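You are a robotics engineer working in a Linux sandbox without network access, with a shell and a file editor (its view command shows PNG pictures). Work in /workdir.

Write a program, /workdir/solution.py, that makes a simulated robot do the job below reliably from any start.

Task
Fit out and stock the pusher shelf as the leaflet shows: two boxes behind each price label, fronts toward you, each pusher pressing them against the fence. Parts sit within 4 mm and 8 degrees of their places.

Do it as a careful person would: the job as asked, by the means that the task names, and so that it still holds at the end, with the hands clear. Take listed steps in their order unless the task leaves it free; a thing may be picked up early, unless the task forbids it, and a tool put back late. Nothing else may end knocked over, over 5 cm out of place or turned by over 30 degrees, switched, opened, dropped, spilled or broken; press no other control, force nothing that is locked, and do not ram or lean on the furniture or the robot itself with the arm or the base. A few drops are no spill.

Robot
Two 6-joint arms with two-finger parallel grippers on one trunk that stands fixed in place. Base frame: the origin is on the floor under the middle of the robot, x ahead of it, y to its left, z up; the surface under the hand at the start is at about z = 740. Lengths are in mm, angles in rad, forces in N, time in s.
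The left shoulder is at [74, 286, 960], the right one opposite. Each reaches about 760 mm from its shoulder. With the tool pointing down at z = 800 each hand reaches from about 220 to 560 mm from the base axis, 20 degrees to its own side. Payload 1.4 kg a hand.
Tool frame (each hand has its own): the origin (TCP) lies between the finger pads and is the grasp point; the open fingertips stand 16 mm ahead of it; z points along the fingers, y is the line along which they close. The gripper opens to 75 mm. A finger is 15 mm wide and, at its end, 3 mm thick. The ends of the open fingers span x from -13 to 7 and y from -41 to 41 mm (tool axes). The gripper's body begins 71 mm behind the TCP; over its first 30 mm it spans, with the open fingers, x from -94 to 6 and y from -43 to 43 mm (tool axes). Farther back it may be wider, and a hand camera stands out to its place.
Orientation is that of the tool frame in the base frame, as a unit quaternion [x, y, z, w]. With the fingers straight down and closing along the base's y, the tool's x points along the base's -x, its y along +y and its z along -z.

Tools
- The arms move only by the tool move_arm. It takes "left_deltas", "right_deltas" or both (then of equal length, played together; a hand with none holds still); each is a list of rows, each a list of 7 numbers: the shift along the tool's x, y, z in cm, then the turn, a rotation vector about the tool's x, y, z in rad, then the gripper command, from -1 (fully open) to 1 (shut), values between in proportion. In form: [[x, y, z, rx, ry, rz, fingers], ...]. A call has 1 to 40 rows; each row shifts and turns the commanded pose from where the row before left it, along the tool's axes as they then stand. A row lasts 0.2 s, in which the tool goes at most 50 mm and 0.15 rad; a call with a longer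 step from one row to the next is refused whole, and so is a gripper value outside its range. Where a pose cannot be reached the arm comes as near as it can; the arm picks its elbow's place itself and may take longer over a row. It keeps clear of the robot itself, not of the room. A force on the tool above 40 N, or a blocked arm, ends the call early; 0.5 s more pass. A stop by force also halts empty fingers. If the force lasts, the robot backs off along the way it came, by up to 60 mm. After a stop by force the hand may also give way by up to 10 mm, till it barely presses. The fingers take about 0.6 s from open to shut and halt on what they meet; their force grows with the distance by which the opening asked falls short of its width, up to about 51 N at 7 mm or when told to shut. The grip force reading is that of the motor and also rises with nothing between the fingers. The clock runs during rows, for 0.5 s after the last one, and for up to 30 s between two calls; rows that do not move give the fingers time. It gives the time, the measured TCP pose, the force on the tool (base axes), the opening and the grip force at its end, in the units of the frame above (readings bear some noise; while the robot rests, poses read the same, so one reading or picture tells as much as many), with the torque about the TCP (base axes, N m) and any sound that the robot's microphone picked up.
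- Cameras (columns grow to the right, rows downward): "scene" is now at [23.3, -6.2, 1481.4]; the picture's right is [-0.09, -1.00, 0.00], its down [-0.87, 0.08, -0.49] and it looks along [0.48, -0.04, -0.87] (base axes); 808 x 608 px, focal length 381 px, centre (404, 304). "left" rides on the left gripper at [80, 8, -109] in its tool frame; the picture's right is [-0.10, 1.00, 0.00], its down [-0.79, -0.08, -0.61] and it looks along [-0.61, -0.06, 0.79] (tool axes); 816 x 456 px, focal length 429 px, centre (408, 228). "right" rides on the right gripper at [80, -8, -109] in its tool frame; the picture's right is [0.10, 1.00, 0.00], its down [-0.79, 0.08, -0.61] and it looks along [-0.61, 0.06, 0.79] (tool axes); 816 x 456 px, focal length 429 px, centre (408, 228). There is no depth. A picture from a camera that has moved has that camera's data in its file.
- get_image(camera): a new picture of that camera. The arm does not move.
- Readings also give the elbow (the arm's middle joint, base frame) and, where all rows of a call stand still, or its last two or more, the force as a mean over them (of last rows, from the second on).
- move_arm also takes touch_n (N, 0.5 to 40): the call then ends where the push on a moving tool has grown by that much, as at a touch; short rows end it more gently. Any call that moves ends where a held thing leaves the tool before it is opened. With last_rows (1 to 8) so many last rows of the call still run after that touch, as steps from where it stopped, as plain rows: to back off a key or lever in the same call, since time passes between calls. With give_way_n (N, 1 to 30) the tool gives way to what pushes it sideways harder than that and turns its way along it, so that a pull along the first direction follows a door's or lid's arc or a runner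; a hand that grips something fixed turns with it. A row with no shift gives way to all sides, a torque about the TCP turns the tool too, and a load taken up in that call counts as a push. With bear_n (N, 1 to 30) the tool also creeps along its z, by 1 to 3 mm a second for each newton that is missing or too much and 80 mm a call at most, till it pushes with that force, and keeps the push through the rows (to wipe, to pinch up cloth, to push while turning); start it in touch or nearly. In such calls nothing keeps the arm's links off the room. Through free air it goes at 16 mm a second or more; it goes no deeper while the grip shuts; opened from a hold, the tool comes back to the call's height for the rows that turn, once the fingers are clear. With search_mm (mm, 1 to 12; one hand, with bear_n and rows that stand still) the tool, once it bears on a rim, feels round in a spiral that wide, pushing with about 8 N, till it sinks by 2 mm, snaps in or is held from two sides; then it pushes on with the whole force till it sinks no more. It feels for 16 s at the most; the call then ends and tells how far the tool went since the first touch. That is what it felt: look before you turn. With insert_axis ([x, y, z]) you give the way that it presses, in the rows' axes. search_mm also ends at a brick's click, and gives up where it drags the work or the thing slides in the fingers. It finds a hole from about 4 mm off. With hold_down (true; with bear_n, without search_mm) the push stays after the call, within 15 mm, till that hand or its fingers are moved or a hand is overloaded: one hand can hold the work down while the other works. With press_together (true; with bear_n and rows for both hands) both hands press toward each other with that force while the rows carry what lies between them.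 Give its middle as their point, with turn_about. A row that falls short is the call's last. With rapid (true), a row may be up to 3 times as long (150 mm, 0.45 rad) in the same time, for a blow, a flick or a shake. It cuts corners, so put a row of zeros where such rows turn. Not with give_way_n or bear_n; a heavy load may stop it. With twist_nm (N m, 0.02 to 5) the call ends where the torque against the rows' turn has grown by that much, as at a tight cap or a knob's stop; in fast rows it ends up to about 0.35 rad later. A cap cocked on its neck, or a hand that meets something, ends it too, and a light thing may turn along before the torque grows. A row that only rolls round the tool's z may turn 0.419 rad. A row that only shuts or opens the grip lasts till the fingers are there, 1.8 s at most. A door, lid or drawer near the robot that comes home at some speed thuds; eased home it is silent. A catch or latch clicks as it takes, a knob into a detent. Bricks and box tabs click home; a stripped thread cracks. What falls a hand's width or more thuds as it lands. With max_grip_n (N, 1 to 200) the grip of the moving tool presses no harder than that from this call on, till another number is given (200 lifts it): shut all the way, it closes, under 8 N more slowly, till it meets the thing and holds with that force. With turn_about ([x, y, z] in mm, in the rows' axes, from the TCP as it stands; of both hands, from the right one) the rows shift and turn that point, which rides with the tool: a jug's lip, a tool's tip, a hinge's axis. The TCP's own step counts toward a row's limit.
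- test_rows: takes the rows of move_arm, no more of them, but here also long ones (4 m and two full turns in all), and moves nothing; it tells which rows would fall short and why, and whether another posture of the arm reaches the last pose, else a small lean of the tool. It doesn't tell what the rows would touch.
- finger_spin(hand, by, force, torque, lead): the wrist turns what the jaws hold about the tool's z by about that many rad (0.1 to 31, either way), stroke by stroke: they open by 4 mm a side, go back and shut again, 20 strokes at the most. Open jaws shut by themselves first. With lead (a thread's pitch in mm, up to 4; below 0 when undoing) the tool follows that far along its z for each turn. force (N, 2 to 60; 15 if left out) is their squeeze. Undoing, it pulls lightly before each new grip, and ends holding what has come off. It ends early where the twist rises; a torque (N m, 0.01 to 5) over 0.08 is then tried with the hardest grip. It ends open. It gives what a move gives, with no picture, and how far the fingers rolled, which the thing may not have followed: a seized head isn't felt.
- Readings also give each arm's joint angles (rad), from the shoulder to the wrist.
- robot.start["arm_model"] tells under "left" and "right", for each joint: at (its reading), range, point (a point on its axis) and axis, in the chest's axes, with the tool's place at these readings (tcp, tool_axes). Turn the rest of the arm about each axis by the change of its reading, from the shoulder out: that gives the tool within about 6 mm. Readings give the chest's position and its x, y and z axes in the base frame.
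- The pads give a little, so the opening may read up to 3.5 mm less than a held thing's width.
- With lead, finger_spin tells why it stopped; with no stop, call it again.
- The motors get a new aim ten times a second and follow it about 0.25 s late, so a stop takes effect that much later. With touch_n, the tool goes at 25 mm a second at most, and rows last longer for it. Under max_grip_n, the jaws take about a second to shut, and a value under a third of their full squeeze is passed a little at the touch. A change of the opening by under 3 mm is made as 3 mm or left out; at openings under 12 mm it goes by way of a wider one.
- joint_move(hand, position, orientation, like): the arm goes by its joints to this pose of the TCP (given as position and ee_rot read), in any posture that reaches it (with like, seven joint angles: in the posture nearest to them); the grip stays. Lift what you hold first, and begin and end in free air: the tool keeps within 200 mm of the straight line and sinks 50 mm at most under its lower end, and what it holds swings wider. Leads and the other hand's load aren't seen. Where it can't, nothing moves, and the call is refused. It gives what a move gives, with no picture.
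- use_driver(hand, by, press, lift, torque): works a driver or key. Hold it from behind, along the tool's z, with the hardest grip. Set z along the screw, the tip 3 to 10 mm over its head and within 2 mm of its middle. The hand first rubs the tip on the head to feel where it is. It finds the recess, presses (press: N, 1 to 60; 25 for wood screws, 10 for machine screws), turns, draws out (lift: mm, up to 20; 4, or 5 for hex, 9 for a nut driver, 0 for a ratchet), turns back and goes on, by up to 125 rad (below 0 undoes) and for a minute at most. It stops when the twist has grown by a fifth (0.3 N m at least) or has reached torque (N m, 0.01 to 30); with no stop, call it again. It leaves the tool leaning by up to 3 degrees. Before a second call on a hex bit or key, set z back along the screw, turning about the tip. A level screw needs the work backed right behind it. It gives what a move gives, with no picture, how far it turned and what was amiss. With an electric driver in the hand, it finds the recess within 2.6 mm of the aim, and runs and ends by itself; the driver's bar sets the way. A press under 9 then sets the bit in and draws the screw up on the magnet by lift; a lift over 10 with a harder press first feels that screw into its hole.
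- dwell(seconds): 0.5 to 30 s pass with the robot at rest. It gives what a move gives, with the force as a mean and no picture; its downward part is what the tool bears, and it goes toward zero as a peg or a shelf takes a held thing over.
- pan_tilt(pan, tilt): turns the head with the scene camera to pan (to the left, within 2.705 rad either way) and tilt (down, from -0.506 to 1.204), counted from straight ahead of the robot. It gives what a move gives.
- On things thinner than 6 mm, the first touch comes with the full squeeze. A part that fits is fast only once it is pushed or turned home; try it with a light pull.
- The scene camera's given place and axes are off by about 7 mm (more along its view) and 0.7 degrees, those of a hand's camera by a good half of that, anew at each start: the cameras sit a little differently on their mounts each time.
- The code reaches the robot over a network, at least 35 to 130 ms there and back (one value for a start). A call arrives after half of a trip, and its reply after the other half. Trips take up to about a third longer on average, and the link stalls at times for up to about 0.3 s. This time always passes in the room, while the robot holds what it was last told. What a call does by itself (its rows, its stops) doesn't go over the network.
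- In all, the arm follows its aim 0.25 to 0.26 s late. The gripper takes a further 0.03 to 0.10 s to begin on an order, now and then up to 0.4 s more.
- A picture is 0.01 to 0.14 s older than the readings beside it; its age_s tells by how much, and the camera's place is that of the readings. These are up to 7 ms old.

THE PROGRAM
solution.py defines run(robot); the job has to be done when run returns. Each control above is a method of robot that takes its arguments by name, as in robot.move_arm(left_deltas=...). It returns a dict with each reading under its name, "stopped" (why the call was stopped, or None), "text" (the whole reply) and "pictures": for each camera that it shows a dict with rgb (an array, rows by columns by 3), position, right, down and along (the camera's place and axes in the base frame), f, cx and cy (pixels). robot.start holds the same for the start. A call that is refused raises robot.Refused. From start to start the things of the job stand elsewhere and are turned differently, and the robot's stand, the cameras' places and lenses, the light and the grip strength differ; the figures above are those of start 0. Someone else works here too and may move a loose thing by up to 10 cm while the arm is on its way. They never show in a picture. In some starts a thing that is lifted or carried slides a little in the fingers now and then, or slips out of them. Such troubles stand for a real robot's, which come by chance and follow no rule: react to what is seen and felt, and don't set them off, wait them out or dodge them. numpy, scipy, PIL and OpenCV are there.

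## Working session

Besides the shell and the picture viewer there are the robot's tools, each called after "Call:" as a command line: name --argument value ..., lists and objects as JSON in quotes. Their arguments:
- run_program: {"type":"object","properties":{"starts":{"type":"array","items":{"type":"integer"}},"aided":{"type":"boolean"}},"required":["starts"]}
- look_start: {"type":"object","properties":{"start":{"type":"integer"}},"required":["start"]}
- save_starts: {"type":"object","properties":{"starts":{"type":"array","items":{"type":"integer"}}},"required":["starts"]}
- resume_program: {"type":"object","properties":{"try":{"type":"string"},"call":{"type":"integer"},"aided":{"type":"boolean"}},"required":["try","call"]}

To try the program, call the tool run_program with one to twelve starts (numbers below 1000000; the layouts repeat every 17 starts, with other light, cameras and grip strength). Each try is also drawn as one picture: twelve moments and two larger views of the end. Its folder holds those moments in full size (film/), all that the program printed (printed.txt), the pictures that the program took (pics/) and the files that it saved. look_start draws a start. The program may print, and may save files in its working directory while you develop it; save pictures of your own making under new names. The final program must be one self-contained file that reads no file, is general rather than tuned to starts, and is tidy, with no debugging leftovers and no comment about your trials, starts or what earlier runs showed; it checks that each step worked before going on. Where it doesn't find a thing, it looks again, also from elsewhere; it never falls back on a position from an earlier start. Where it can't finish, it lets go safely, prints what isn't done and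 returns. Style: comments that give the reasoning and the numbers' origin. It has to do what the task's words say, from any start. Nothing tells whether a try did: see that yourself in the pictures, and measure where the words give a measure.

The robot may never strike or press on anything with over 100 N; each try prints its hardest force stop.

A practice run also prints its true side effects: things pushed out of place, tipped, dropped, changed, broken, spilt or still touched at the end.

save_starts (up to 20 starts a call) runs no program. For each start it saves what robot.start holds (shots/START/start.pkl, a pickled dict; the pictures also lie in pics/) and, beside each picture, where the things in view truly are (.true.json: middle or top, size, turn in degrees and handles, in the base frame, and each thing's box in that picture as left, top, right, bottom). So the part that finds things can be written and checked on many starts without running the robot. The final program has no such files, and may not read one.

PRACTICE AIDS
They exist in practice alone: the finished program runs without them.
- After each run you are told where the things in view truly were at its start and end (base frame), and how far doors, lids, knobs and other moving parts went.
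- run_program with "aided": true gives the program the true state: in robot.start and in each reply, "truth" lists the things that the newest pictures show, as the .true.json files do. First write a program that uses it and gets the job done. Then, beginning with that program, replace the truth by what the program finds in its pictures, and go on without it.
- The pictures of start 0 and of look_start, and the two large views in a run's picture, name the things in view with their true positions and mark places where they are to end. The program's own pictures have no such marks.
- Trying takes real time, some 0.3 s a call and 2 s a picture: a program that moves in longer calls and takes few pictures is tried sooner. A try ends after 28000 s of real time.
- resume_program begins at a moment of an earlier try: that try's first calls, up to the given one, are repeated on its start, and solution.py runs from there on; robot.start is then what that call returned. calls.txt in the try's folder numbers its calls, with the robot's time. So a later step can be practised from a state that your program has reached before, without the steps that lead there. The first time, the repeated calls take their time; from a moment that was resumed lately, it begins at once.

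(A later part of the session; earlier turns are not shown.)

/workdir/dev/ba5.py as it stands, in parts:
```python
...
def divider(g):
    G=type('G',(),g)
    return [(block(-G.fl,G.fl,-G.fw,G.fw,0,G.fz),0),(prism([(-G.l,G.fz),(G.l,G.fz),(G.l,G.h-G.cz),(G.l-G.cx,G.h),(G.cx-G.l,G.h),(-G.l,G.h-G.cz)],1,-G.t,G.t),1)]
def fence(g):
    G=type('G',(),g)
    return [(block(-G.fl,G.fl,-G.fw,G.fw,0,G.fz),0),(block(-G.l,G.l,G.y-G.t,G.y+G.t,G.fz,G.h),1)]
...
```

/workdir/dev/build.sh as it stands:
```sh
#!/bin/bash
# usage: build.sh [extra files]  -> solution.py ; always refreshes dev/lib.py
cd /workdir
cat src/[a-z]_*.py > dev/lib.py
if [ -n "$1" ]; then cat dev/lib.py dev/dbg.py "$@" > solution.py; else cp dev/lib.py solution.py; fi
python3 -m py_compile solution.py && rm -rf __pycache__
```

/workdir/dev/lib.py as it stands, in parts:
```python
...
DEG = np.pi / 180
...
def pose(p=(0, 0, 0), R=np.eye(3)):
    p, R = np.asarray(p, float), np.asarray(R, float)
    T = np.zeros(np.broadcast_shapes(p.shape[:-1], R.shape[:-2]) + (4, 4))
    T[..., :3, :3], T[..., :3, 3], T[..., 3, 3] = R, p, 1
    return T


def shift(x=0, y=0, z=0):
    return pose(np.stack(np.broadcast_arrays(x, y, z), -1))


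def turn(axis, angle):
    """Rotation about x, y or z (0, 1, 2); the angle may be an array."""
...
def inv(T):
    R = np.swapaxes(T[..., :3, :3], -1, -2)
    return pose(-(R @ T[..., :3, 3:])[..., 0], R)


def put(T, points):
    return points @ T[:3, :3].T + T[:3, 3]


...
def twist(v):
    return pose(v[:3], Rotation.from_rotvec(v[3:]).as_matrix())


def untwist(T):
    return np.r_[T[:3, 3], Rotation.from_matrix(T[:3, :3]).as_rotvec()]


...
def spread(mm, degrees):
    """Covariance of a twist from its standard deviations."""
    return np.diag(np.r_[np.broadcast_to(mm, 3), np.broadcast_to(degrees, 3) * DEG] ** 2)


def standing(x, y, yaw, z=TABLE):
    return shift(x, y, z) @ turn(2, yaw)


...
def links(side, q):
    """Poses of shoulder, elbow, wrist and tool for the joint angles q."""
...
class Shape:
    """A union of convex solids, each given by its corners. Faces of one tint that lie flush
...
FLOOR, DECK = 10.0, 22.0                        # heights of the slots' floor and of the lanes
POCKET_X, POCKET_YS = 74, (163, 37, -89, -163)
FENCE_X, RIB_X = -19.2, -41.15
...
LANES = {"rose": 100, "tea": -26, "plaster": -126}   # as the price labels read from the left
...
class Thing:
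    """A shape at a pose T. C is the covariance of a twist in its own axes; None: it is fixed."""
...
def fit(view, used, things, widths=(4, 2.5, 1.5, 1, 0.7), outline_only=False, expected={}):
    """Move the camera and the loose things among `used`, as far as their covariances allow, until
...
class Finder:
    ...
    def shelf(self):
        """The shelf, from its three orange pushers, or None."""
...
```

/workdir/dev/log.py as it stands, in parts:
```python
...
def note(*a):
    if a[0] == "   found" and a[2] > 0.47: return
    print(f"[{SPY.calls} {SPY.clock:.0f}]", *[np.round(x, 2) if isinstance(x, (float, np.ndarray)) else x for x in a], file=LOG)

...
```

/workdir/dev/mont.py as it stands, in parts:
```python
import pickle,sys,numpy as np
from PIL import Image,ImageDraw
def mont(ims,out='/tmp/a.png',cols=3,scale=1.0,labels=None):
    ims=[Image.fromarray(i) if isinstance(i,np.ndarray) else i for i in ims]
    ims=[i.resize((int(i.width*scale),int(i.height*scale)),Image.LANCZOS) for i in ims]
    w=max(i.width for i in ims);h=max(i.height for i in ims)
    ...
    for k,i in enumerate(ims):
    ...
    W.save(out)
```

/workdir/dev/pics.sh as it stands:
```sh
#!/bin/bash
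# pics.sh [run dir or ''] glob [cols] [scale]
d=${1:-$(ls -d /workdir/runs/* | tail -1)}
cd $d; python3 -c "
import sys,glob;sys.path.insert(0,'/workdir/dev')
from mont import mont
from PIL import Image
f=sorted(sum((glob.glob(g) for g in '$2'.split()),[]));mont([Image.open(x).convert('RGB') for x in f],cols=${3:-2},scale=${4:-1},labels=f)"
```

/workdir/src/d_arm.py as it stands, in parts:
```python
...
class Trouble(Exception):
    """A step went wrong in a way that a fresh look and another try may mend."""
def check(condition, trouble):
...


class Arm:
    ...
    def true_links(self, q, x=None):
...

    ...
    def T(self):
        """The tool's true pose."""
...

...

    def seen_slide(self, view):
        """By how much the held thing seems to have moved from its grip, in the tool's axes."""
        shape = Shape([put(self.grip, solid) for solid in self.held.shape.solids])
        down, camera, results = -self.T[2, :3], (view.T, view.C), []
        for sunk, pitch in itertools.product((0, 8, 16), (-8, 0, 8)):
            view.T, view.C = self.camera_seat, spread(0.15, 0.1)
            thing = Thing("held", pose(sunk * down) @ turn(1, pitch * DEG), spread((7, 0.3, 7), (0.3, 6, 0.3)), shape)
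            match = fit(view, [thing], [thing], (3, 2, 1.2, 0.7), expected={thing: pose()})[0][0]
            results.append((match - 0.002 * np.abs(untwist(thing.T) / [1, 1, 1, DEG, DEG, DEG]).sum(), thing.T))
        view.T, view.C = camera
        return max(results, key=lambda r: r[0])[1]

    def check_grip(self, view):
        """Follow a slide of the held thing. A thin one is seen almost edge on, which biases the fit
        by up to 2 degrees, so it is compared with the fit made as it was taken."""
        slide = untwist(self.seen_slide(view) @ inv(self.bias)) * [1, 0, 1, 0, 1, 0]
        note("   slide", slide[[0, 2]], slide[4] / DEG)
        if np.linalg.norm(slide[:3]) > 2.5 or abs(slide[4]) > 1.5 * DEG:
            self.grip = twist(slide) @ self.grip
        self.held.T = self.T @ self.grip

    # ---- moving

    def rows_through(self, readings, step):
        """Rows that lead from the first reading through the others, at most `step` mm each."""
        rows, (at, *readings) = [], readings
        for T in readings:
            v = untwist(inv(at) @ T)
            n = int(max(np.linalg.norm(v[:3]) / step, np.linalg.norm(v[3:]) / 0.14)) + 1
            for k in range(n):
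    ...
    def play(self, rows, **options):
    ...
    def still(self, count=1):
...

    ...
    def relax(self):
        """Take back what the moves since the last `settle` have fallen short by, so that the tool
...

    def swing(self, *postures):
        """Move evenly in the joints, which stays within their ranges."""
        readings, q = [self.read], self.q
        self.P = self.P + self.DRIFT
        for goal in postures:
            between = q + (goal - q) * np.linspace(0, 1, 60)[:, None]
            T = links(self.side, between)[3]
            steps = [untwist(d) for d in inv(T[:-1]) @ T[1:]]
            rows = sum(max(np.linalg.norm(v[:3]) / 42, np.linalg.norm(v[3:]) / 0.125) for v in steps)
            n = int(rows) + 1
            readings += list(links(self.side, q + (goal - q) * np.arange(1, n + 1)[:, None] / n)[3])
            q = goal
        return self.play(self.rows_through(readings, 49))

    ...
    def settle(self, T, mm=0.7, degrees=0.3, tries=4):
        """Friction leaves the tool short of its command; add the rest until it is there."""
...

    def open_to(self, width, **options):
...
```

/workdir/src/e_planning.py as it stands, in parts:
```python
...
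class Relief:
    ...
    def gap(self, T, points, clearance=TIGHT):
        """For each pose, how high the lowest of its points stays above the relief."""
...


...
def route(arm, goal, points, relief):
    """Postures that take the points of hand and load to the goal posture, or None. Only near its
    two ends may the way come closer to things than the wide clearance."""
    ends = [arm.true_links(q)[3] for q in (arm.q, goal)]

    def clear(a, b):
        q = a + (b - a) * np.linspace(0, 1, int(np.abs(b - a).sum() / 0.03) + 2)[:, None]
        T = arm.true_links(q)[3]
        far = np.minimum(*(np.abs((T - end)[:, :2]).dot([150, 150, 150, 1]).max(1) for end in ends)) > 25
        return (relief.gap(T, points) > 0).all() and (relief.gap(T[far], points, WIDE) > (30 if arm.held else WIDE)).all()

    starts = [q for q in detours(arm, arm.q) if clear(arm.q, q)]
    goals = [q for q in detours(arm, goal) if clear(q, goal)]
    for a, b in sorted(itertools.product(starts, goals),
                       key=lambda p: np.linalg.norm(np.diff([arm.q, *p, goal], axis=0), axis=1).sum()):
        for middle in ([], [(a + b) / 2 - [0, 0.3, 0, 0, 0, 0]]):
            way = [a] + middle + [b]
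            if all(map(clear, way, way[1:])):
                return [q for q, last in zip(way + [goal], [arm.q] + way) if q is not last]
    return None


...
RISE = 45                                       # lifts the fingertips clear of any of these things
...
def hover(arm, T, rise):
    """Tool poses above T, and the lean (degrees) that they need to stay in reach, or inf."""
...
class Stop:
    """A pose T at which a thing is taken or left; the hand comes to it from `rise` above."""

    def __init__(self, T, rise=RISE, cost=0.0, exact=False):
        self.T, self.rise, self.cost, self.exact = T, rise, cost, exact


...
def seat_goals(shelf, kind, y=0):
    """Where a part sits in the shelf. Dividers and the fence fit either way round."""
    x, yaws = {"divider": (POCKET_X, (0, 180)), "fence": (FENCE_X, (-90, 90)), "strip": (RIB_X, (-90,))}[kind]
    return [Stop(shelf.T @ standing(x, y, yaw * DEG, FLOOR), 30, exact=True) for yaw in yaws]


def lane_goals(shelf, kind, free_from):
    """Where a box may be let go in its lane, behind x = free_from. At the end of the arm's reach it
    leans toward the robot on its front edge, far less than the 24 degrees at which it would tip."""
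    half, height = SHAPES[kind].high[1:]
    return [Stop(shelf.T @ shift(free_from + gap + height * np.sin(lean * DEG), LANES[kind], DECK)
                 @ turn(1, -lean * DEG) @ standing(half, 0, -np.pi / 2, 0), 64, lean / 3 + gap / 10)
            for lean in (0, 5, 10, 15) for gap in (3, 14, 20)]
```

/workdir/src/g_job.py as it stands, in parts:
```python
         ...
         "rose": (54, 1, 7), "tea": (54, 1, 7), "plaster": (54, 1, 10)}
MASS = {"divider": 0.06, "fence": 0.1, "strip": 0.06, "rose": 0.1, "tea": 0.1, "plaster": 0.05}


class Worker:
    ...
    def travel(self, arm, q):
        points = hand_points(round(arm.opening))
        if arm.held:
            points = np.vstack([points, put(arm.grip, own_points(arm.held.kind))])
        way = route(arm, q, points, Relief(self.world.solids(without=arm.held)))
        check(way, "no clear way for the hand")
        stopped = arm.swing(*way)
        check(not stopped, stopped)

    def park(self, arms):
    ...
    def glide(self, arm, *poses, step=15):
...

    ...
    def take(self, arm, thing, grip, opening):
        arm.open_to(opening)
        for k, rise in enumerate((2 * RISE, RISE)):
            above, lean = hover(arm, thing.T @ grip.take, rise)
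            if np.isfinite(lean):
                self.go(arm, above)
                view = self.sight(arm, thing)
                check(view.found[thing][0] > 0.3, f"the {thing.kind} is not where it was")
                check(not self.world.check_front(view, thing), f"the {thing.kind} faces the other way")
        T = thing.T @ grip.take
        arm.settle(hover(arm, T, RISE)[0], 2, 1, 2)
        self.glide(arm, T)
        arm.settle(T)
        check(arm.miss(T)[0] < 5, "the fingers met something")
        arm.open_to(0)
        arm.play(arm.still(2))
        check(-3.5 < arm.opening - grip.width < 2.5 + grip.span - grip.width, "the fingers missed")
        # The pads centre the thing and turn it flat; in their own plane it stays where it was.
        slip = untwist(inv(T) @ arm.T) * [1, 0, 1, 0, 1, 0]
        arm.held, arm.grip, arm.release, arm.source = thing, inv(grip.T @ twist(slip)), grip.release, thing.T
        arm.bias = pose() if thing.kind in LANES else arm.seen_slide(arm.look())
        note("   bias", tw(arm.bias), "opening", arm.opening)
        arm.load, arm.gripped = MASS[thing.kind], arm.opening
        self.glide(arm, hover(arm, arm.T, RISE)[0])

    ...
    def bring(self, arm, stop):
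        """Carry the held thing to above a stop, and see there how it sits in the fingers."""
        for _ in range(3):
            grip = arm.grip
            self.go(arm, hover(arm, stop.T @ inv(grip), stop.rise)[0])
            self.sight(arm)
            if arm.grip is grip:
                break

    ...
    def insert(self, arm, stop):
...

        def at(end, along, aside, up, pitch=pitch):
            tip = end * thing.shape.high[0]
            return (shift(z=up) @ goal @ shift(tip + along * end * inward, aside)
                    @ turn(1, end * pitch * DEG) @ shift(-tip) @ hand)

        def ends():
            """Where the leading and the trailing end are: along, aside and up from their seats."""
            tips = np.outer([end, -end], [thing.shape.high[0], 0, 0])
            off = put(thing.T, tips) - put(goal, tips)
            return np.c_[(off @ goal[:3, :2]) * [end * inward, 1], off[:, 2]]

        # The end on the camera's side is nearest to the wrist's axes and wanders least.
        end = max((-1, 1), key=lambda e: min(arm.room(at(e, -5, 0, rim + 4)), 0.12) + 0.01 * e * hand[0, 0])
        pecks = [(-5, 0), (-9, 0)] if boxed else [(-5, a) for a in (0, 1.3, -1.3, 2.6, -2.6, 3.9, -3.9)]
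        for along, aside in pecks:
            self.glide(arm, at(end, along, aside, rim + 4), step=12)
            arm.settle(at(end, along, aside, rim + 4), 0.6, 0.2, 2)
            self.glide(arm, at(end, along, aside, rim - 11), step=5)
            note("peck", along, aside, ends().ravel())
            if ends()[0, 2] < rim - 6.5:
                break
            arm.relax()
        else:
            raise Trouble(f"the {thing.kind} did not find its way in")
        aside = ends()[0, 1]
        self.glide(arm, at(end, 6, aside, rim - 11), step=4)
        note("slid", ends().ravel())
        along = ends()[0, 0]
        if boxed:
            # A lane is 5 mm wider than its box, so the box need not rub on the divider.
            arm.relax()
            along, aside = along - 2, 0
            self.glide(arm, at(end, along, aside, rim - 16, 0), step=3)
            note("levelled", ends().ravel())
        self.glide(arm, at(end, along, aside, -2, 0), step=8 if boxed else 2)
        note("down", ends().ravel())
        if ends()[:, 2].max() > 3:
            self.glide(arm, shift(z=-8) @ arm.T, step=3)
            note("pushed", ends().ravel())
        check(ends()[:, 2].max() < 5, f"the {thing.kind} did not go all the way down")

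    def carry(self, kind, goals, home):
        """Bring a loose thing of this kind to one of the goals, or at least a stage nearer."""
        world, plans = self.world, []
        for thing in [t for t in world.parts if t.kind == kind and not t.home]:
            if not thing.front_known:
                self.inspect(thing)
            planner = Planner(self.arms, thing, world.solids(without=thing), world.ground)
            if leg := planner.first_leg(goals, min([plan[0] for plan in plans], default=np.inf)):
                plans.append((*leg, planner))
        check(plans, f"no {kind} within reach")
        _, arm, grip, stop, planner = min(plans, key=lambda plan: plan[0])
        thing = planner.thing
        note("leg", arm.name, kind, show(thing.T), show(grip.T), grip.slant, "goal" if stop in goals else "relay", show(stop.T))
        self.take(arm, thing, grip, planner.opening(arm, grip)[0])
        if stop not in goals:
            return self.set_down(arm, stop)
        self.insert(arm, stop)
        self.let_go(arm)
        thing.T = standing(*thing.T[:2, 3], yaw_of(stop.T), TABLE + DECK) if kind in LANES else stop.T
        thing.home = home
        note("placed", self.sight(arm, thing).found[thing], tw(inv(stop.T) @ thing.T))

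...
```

Call:
run_program --starts '[19,21]' --aided true

```text
start 19: the program ran to its end; ended at 159 s after 99 calls; force stops 0; side effects: pt plasters broken; picture: runs/018_start19/film.png
truly, at the start (base frame, mm): shelf divider middle [433.0, -164.0, 773.0], turned -87.0 degrees; shelf divider middle [300.0, -256.0, 773.0], turned -102.0 degrees; shelf divider middle [502.0, -287.0, 773.0], turned -92.0 degrees; shelf divider middle [508.0, -402.0, 773.0], turned -114.0 degrees; front fence middle [296.0, 124.0, 763.0], turned -87.0 degrees; rose soap box middle [269.0, 379.0, 781.0], turned -89.0 degrees; rose soap box middle [441.0, 330.0, 781.0], turned -83.0 degrees; tea soap box middle [359.0, 316.0, 781.0], turned -88.0 degrees; tea soap box middle [553.0, 352.0, 781.0], turned -92.0 degrees; plaster box middle [362.0, 482.0, 785.0], turned -91.0 degrees; plaster box middle [485.0, 474.0, 785.0], turned -94.0 degrees; price strip middle [235.0, -26.0, 755.0], turned -89.0 degrees; right pusher middle [406.0, -76.0, 788.0], slid to -0.0 (shut 0.0, open 135.0); middle pusher middle [406.0, 24.0, 788.0], slid to -0.0 (shut 0.0, open 135.0); left pusher middle [406.0, 150.0, 788.0], slid to -0.0 (shut 0.0, open 135.0)
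truly, at the end (base frame, mm): shelf divider middle [433.0, -164.0, 773.0], turned -87.0 degrees; shelf divider middle [300.0, -256.0, 773.0], turned -102.0 degrees; shelf divider middle [502.0, -287.0, 773.0], turned -92.0 degrees; shelf divider middle [508.0, -402.0, 773.0], turned -114.0 degrees; front fence middle [296.0, 124.0, 763.0], turned -87.0 degrees; rose soap box middle [270.0, 379.0, 781.0], turned -89.0 degrees; rose soap box middle [441.0, 330.0, 781.0], turned -83.0 degrees; tea soap box middle [359.0, 316.0, 781.0], turned -88.0 degrees; tea soap box middle [553.0, 352.0, 781.0], turned -92.0 degrees; plaster box middle [362.0, 482.0, 785.0], turned -90.0 degrees; plaster box middle [485.0, 474.0, 785.0], turned -94.0 degrees; price strip middle [235.0, -26.0, 755.0], turned -89.0 degrees; left pusher middle [406.0, 150.0, 788.0], slid to -0.0 (shut 0.0, open 135.0); middle pusher middle [406.0, 24.0, 788.0], slid to -0.0 (shut 0.0, open 135.0)
truly, parts that move: right pusher slides from 0 (shut) to 135 (open) mm: -0 at the start, -0 to -0 on the way, -0 at the end; middle pusher slides from 0 (shut) to 135 (open) mm: -0 at the start, -0 to -0 on the way, -0 at the end; left pusher slides from 0 (shut) to 135 (open) mm: -0 at the start, -0 to -0 on the way, -0 at the end
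plaster 6 39.2 6.2 39.4 7.3 False 56.9
plaster 9 39.2 12.3 39.2 11.8 False 61.4
plaster 12 39.2 11.7 39.2 12.4 False 66.0
plaster 15 39.2 11.8 39.2 11.9 False 70.5
plaster 18 39.2 14.5 39.2 14.5 False 75.1
plaster 21 38.9 19.8 38.9 20.4 False 79.4
plaster 24 38.6 24.4 38.6 24.6 False 83.6
plaster 28 38.6 25.5 38.6 25.2 False 87.5
plaster 32 38.1 27.6 38.1 27.6 False 91.3
plaster 38 37.0 30.2 37.0 30.2 False 95.5
plaster 45 35.6 37.1 35.1 34.9 True 99.2
rose 6 41.9 9.7 41.9 9.2 False 113.6
rose 9 41.9 10.2 41.9 10.4 False 118.0
rose 12 41.9 15.4 41.9 14.8 False 122.5
rose 15 41.9 15.8 41.9 15.5 False 127.0
rose 18 41.9 15.0 41.9 15.7 False 131.4
rose 21 41.9 19.6 41.9 19.1 False 135.4
rose 24 41.9 21.2 41.9 22.3 False 139.5
rose 28 41.9 24.5 41.9 24.6 False 143.3
rose 32 41.9 31.3 41.9 31.5 False 147.2
rose 38 41.9 31.1 41.9 31.2 False 151.3
rose 45 41.6 42.5 41.6 42.5 False 155.2

start 21: the program ran to its end; ended at 174 s after 101 calls; force stops 0; side effects: none; picture: runs/018_start21/film.png
truly, at the start (base frame, mm): shelf divider middle [497.0, -237.0, 773.0], turned -86.0 degrees; shelf divider middle [379.0, -295.0, 773.0], turned -85.0 degrees; shelf divider middle [375.0, -359.0, 773.0], turned -76.0 degrees; shelf divider middle [570.0, -402.0, 773.0], turned -102.0 degrees; front fence middle [356.0, -29.0, 763.0], turned -86.0 degrees; rose soap box middle [310.0, 300.0, 781.0], turned -89.0 degrees; rose soap box middle [507.0, 259.0, 781.0], turned -97.0 degrees; tea soap box middle [429.0, 261.0, 781.0], turned -77.0 degrees; tea soap box middle [601.0, 355.0, 781.0], turned -77.0 degrees; plaster box middle [436.0, 406.0, 785.0], turned -96.0 degrees; plaster box middle [518.0, 384.0, 785.0], turned -62.0 degrees; price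 strip middle [288.0, 6.0, 755.0], turned -94.0 degrees; right pusher middle [456.0, -126.0, 788.0], slid to -0.0 (shut 0.0, open 135.0); middle pusher middle [456.0, -26.0, 788.0], slid to -0.0 (shut 0.0, open 135.0); left pusher middle [456.0, 100.0, 788.0], slid to -0.0 (shut 0.0, open 135.0)
truly, at the end (base frame, mm): shelf divider middle [497.0, -237.0, 773.0], turned -86.0 degrees; shelf divider middle [379.0, -295.0, 773.0], turned -85.0 degrees; shelf divider middle [375.0, -359.0, 773.0], turned -76.0 degrees; shelf divider middle [570.0, -402.0, 773.0], turned -102.0 degrees; front fence middle [356.0, -29.0, 763.0], turned -86.0 degrees; rose soap box middle [310.0, 300.0, 781.0], turned -90.0 degrees; rose soap box middle [507.0, 259.0, 781.0], turned -97.0 degrees; tea soap box middle [429.0, 261.0, 781.0], turned -77.0 degrees; tea soap box middle [601.0, 355.0, 781.0], turned -77.0 degrees; plaster box middle [435.0, 406.0, 785.0], turned -96.0 degrees; price strip middle [288.0, 6.0, 755.0], turned -94.0 degrees; left pusher middle [456.0, 100.0, 788.0], slid to -0.0 (shut 0.0, open 135.0); middle pusher middle [456.0, -26.0, 788.0], slid to -0.0 (shut 0.0, open 135.0)
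truly, parts that move: right pusher slides from 0 (shut) to 135 (open) mm: -0 at the start, -0 to -0 on the way, -0 at the end; middle pusher slides from 0 (shut) to 135 (open) mm: -0 at the start, -0 to -0 on the way, -0 at the end; left pusher slides from 0 (shut) to 135 (open) mm: -0 at the start, -0 to -0 on the way, -0 at the end
plaster 6 39.4 8.1 39.4 7.5 False 61.1
plaster 9 39.4 6.1 39.4 5.9 False 65.8
plaster 12 39.1 14.5 39.1 13.8 False 70.4
plaster 15 39.1 13.4 39.1 12.8 False 75.2
plaster 18 38.9 16.4 38.9 16.2 False 79.8
plaster 21 38.9 16.6 38.9 16.7 False 84.9
plaster 24 38.9 20.2 38.9 21.1 False 89.3
plaster 28 38.6 27.4 38.6 26.6 False 93.7
plaster 32 38.6 27.5 38.6 27.8 False 98.0
plaster 38 38.3 32.6 38.3 31.7 False 102.0
plaster 45 37.1 36.8 37.1 36.7 False 105.8
rose 6 42.0 5.4 42.0 5.3 False 125.6
rose 9 42.0 10.9 42.0 11.7 False 130.2
rose 12 42.0 11.3 42.0 11.3 False 135.4
rose 15 41.8 16.9 41.8 17.3 False 140.0
rose 18 41.8 16.8 41.8 17.0 False 144.7
rose 21 41.8 17.7 41.8 17.2 False 149.3
rose 24 41.8 21.7 41.8 21.5 False 153.5
rose 28 41.8 27.8 41.8 28.3 False 157.7
rose 32 41.8 34.0 41.8 33.2 False 161.8
rose 38 41.8 34.9 41.8 34.8 False 166.0
rose 45 41.8 45.4 41.8 45.7 False 169.8
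```

```bash
cd /workdir; sed -n '/STEP fence/,/STEP price/p' runs/017_start18/log.txt | grep -v "found\|survey" | cut -c1-230 | head -24; dev/pics.sh runs/017_start18 'o0405.jpg o0409.jpg' 2 0.9; sed -n 396,410p runs/017_start18/calls.txt
```

```text
[389 576] STEP fence
[389 576] leg left fence [381.5 148.2 740.    0.   -0.  -86.3] [-60.   0.  44. 180.  10. 180.] 0 goal [477.8 100.4 750.   -0.   -0.  -89.2]
[392 586]   look l sh0.49/556 pu0.45/170 pu0.56/110 di0.68/153 di0.62/112 di0.53/36 st0.67/63 fe0.66/314 corr [ 0.14  1.29 -0.89  0.06  0.03 -0.  ] true-est [0.5 0.6 0. ] dyaw 0.3 tilt 0 (est 0) w=30.1
[394 588]   look l sh0.41/490 pu0.41/208 pu0.47/109 di0.68/115 di0.57/123 di0.59/30 st0.63/49 fe0.64/339 corr [-0.16  0.1  -0.15  0.05  0.03 -0.01] true-est [0.5 0.6 0. ] dyaw 0.3 tilt 0 (est 0) w=30.1
[402 596]    bias [-0.31  0.06 -2.06 -0.11  1.8  -0.06] opening 3.4
[405 600]    slide [0.23 2.62] -4.28
[405 600]   look l sh0.54/414 pu0.60/54 pu0.40/64 di0.52/279 di0.66/133 di0.54/40 st0.45/271 corr [-0.55  0.54 -0.77 -0.11 -0.08 -0.03] true-est [-1.1 -1.3  4.9] dyaw -0.1 tilt 11 (est 7) w=3.8
[409 605]    slide [-0.12 -0.73] -4.25
[409 605]   look l sh0.42/704 pu0.41/202 pu0.49/140 pu0.54/38 di0.64/121 di0.63/140 st0.60/72 corr [-0.49 -0.26  0.13  0.07  0.04  0.05] true-est [-1.3 -1.2  1. ] dyaw 0.3 tilt 4 (est 4) w=3.4
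[411 607]    slide [0.23 0.15] -0.73
[411 607]   look l sh0.42/710 pu0.40/199 pu0.47/119 pu0.59/16 di0.64/120 di0.62/121 st0.61/60 corr [ 0.25 -0.26  0.15  0.07  0.05 -0.07] true-est [-2.4 -0.3  0.5] dyaw 0.2 tilt 0 (est 0) w=3.4
[422 622] STEP fence
[422 622] leg left fence [381.8 150.3 740.    0.   -0.  -86.4] [-20.   0.  44. 180.  30. 180.] 0 goal [477.8 100.4 750.   -0.   -0.  -89.2]
[425 633]   look l sh0.45/675 pu0.57/49 pu0.52/147 pu0.59/69 di0.68/117 di0.59/160 di0.65/65 st0.62/118 fe0.65/255 corr [ 0.82  0.45 -0.02 -0.08  0.06 -0.03] true-est [0.8 0.3 0. ] dyaw 0.2 tilt 0 (est 0) w=29.4
[427 635]   look l sh0.45/633 pu0.56/59 pu0.53/156 pu0.57/41 di0.67/114 di0.61/127 di0.73/48 st0.56/125 fe0.62/371 corr [-0.25 -0.17  0.32  0.04 -0.06  0.07] true-est [1.4 0.1 0. ] dyaw 0.3 tilt 0 (est 0) w=29.4
[435 644]    bias [-1.72  0.19 -2.97  0.05  0.69 -0.03] opening 3.3
[438 648]    slide [ 0.04 -0.08] 1.04
[438 648]   look l sh0.43/335 pu0.63/43 pu0.32/94 di0.54/136 di0.61/171 di0.70/44 st0.59/226 corr [ 0.4   0.36 -0.02 -0.02  0.   -0.04] true-est [ 1.9 -1.4  0.4] dyaw -0.2 tilt 1 (est 1) w=3.3
[442 653] peck -5 0 [-4.86 -0.17 10.87 -4.45  2.79 27.33]
[447 657] peck -5 1.3 [-4.06  1.64  3.66 -3.69  2.45 19.5 ]
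[448 658] slid [ 3.22  2.45 -0.78  3.63  1.97 16.01]
[449 660] down [ 2.3   2.17 -1.27  2.4   0.85  6.7 ]
[450 661] pushed [ 3.24  2.19 -2.03  3.26  1.32  1.07]
[454 665]   look l sh0.51/469 pu0.56/33 pu0.40/110 di0.56/136 di0.63/146 di0.69/48 st0.61/220 fe0.54/332 corr [-0.1  -0.04  0.25  0.05 -0.    0.01] true-est [-0.   0.5  0.3] dyaw -0.1 tilt 0 (est 1) w=13.3
396 591.1 s move_arm
397 591.9 s move_arm
398 592.7 s move_arm
399 593.5 s move_arm
400 594.6 s move_arm
401 595.6 s move_arm
402 595.7 s get_image
403 597.3 s move_arm
404 600.0 s move_arm
405 600.1 s get_image
406 601.5 s move_arm
407 602.6 s move_arm
408 605.3 s move_arm
409 605.4 s get_image
410 607.0 s move_arm
```

View /tmp/a.png

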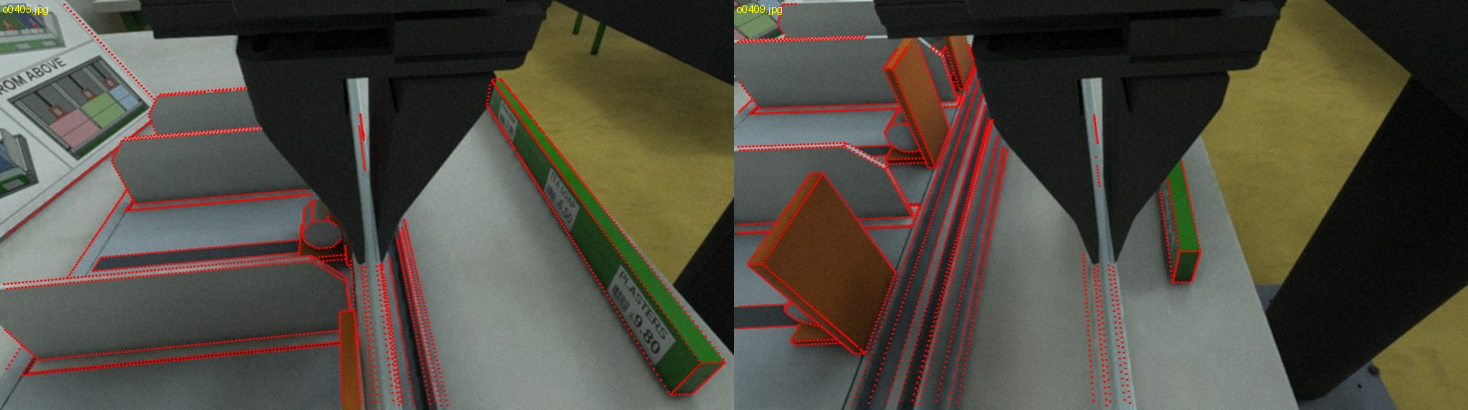

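```bash
cd /workdir; python3 - <<'EOF'
p='src/d_arm.py'; s=open(p).read()
a=s.index("    def seen_slide"); b=s.index("    # ---- moving")
s=s[:a]+'''    def seen_slide(self, view):
        """By how much the held thing seems to have moved since it was taken, in the tool's axes."""
        shape = Shape([put(self.first_grip, solid) for solid in self.held.shape.solids])
        down, camera, results = -self.T[2, :3], (view.T, view.C), []
        for sunk, pitch in itertools.product((0, 8, 16), (-8, 0, 8)):
            view.T, view.C = self.camera_seat, spread(0.15, 0.1)
            thing = Thing("held", pose(sunk * down) @ turn(1, pitch * DEG), spread((7, 0.3, 9), (0.3, 7, 0.3)), shape)
            match = fit(view, [thing], [thing], (3, 2, 1.2, 0.7), expected={thing: pose()})[0][0]
            results.append((match - 0.002 * np.abs(untwist(thing.T) / [1, 1, 1, DEG, DEG, DEG]).sum(), thing.T))
        view.T, view.C = camera
        return max(results, key=lambda r: r[0])[1]

    def check_grip(self, view):
        """Follow a slide of the held thing. A thin one is seen almost edge on, which biases the fit,
        so it is compared with the fit made as it was taken; about 1 degree of scatter remains."""
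        slide = untwist(self.seen_slide(view) @ inv(self.bias)) * [1, 0, 1, 0, 1, 0]
        seen, corners = twist(slide) @ self.first_grip, self.held.shape.corners
        moved = np.linalg.norm(put(seen, corners) - put(self.grip, corners), axis=1).max()
        note("   slide", slide[[0, 2]], slide[4] / DEG, moved)
        if moved > (2.5 if self.held.kind in LANES else 2 + 0.06 * self.held.shape.high[0]):
            self.grip = seen
        self.held.T = self.T @ self.grip

'''+s[b:]
s=s.replace('''        """Move evenly in the joints, which stays within their ranges."""''','''        """Move evenly in the joints, which stays within their ranges. The arm trails its aim by a
        quarter of a second, so it waits two rows at each corner lest it cut it."""''')
s=s.replace('''            n = int(rows) + 1
            readings += list(links(self.side, q + (goal - q) * np.arange(1, n + 1)[:, None] / n)[3])
            q = goal
        return self.play(self.rows_through(readings, 49))''','''            n = int(rows) + 1
            readings += list(links(self.side, q + (goal - q) * np.r_[1:n + 1, n, n][:, None] / n)[3])
            q = goal
        return self.play(self.rows_through(readings[:-2], 49))''')
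open(p,'w').write(s)

p='src/e_planning.py'; s=open(p).read()
s=s.replace('''    ends = [arm.true_links(q)[3] for q in (arm.q, goal)]
''','''    ends = np.array([arm.true_links(q)[3] for q in (arm.q, goal)])
    # Where the hand now is, it may well seem to touch what it has just left; it must not get deeper.
    least = min(relief.gap(ends[0], points) - 1, 0)
''')
s=s.replace('''        return (relief.gap(T, points) > 0).all() and''','''        return (relief.gap(T, points) > (least if a is arm.q else 0)).all() and''')
s=s.replace('''    """A pose T at which a thing is taken or left; the hand comes to it from `rise` above."""

    def __init__(self, T, rise=RISE, cost=0.0, exact=False):
        self.T, self.rise, self.cost, self.exact = T, rise, cost, exact''','''    """A pose T at which a thing is taken or left; the hand comes to it from `rise` above and
    `beyond` farther from the robot."""

    def __init__(self, T, rise=RISE, beyond=0, cost=0.0, exact=False):
        self.T, self.rise, self.beyond, self.cost, self.exact = T, rise, beyond, cost, exact''')
s=s.replace('''    """Where a part sits in the shelf. Dividers and the fence fit either way round."""
    x, yaws = {"divider": (POCKET_X, (0, 180)), "fence": (FENCE_X, (-90, 90)), "strip": (RIB_X, (-90,))}[kind]
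    return [Stop(shelf.T @ standing(x, y, yaw * DEG, FLOOR), 30, exact=True) for yaw in yaws]''','''    """Where a part sits in the shelf. Dividers and the fence fit either way round. Each is brought
    down on the side of its seat that is away from the pushers, which stand only 3 mm from the fence."""
    x, yaws, beyond = {"divider": (POCKET_X, (0, 180), 8), "fence": (FENCE_X, (-90, 90), -14),
                       "strip": (RIB_X, (-90,), -5)}[kind]
    return [Stop(shelf.T @ standing(x, y, yaw * DEG, FLOOR), 30, beyond, exact=True) for yaw in yaws]''')
s=s.replace("0), 64, lean / 3 + gap / 10)","0), 64, cost=lean / 3 + gap / 10)")
open(p,'w').write(s)

p='src/g_job.py'; s=open(p).read()
s=s.replace('''MASS = {"divider": 0.06, "fence": 0.1, "strip": 0.06, "rose": 0.1, "tea": 0.1, "plaster": 0.05}
''','''MASS = {"divider": 0.06, "fence": 0.1, "strip": 0.06, "rose": 0.1, "tea": 0.1, "plaster": 0.05}
SQUEEZE = {"rose": 30, "tea": 30, "plaster": 22}            # N; a plaster box caves in at about 37
''')
s=s.replace('''        stopped = arm.swing(*way)
        check(not stopped, stopped)
''','''        # The last leg is a move of its own, so that it starts from where the arm has really got to.
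        for part in filter(None, (way[:-1], way[-1:])):
            stopped = arm.swing(*part)
            check(not stopped, stopped)
''')
s=s.replace('''        arm.open_to(0)
        arm.play(arm.still(2))
        check(-3.5''','''        arm.open_to(0, max_grip_n=SQUEEZE.get(thing.kind, 200))
        arm.play(arm.still(2))
        check(-3.5''')
s=s.replace('''        arm.bias = pose() if''','''        arm.first_grip = arm.grip
        arm.bias = pose() if''')
s=s.replace("hover(arm, stop.T @ inv(grip), stop.rise)[0])","hover(arm, shift(stop.beyond) @ stop.T @ inv(grip), stop.rise)[0])")
a=s.index("        pecks = "); b=s.index("    def carry")
s=s[:a]+'''        pecks = [(-5, 0), (-9, 0)] if boxed else [(-5, a) for a in (0, 1.3, -1.3, 2.6, -2.6, 3.9, -3.9)]
        strays = [0]                            # by how much the joints' friction bends the way down
        for along, aside in pecks:
            aside -= np.mean(strays)
            self.glide(arm, at(end, along, aside, rim + 4), step=12)
            arm.settle(at(end, along, aside, rim + 4), 0.6, 0.2, 2)
            self.glide(arm, at(end, along, aside, rim - 15), step=5)
            note("peck", along, aside, ends().ravel())
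            if ends()[0, 2] < rim - 5.5:
                break
            strays.append(ends()[0, 1] - aside)
            arm.relax()
        else:
            raise Trouble(f"the {thing.kind} did not find its way in")
        aside = ends()[0, 1]
        self.glide(arm, at(end, 8, aside, rim - 11), step=4)
        note("slid", ends().ravel())
        along = ends()[0, 0]
        if boxed:
            # A lane is 5 mm wider than its box, so the box need not rub on the divider.
            arm.relax()
            self.glide(arm, at(end, along - 2, 0, rim - 16, 0), step=3)
            note("levelled", ends().ravel())
            self.glide(arm, at(end, along - 2, 0, -3, 0), step=8)
        else:
            self.glide(arm, at(end, along + 4, aside, -2, 0), step=2)
        note("down", ends().ravel())
        # If the other end has caught on the rim, work it in: along, to and fro sideways, and down.
        for _ in range(3):
            if ends()[:, 2].max() > 3:
                pushes = [at(end, along + 3 * (not boxed), aside * (not boxed), -3, 0, yaw) for yaw in (1, -1, 0)]
                self.glide(arm, *pushes, step=2)
                note("pushed", ends().ravel())
        check(ends()[:, 2].max() < 5, f"the {thing.kind} did not go all the way down")

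'''+s[b:]
s=s.replace('''        def at(end, along, aside, up, pitch=pitch):
            tip = end * thing.shape.high[0]
            return (shift(z=up) @ goal @ shift(tip + along * end * inward, aside)
                    @ turn(1, end * pitch * DEG) @ shift(-tip) @ hand)''','''        def at(end, along, aside, up, pitch=pitch, yaw=0):
            tip = end * thing.shape.high[0]
            return (shift(z=up) @ goal @ shift(tip + along * end * inward, aside)
                    @ turn(2, yaw * 1.5 * DEG) @ turn(1, end * pitch * DEG) @ shift(-tip) @ hand)''')
open(p,'w').write(s)
EOF
dev/build.sh dev/log.py
```

```text
(no output)
```

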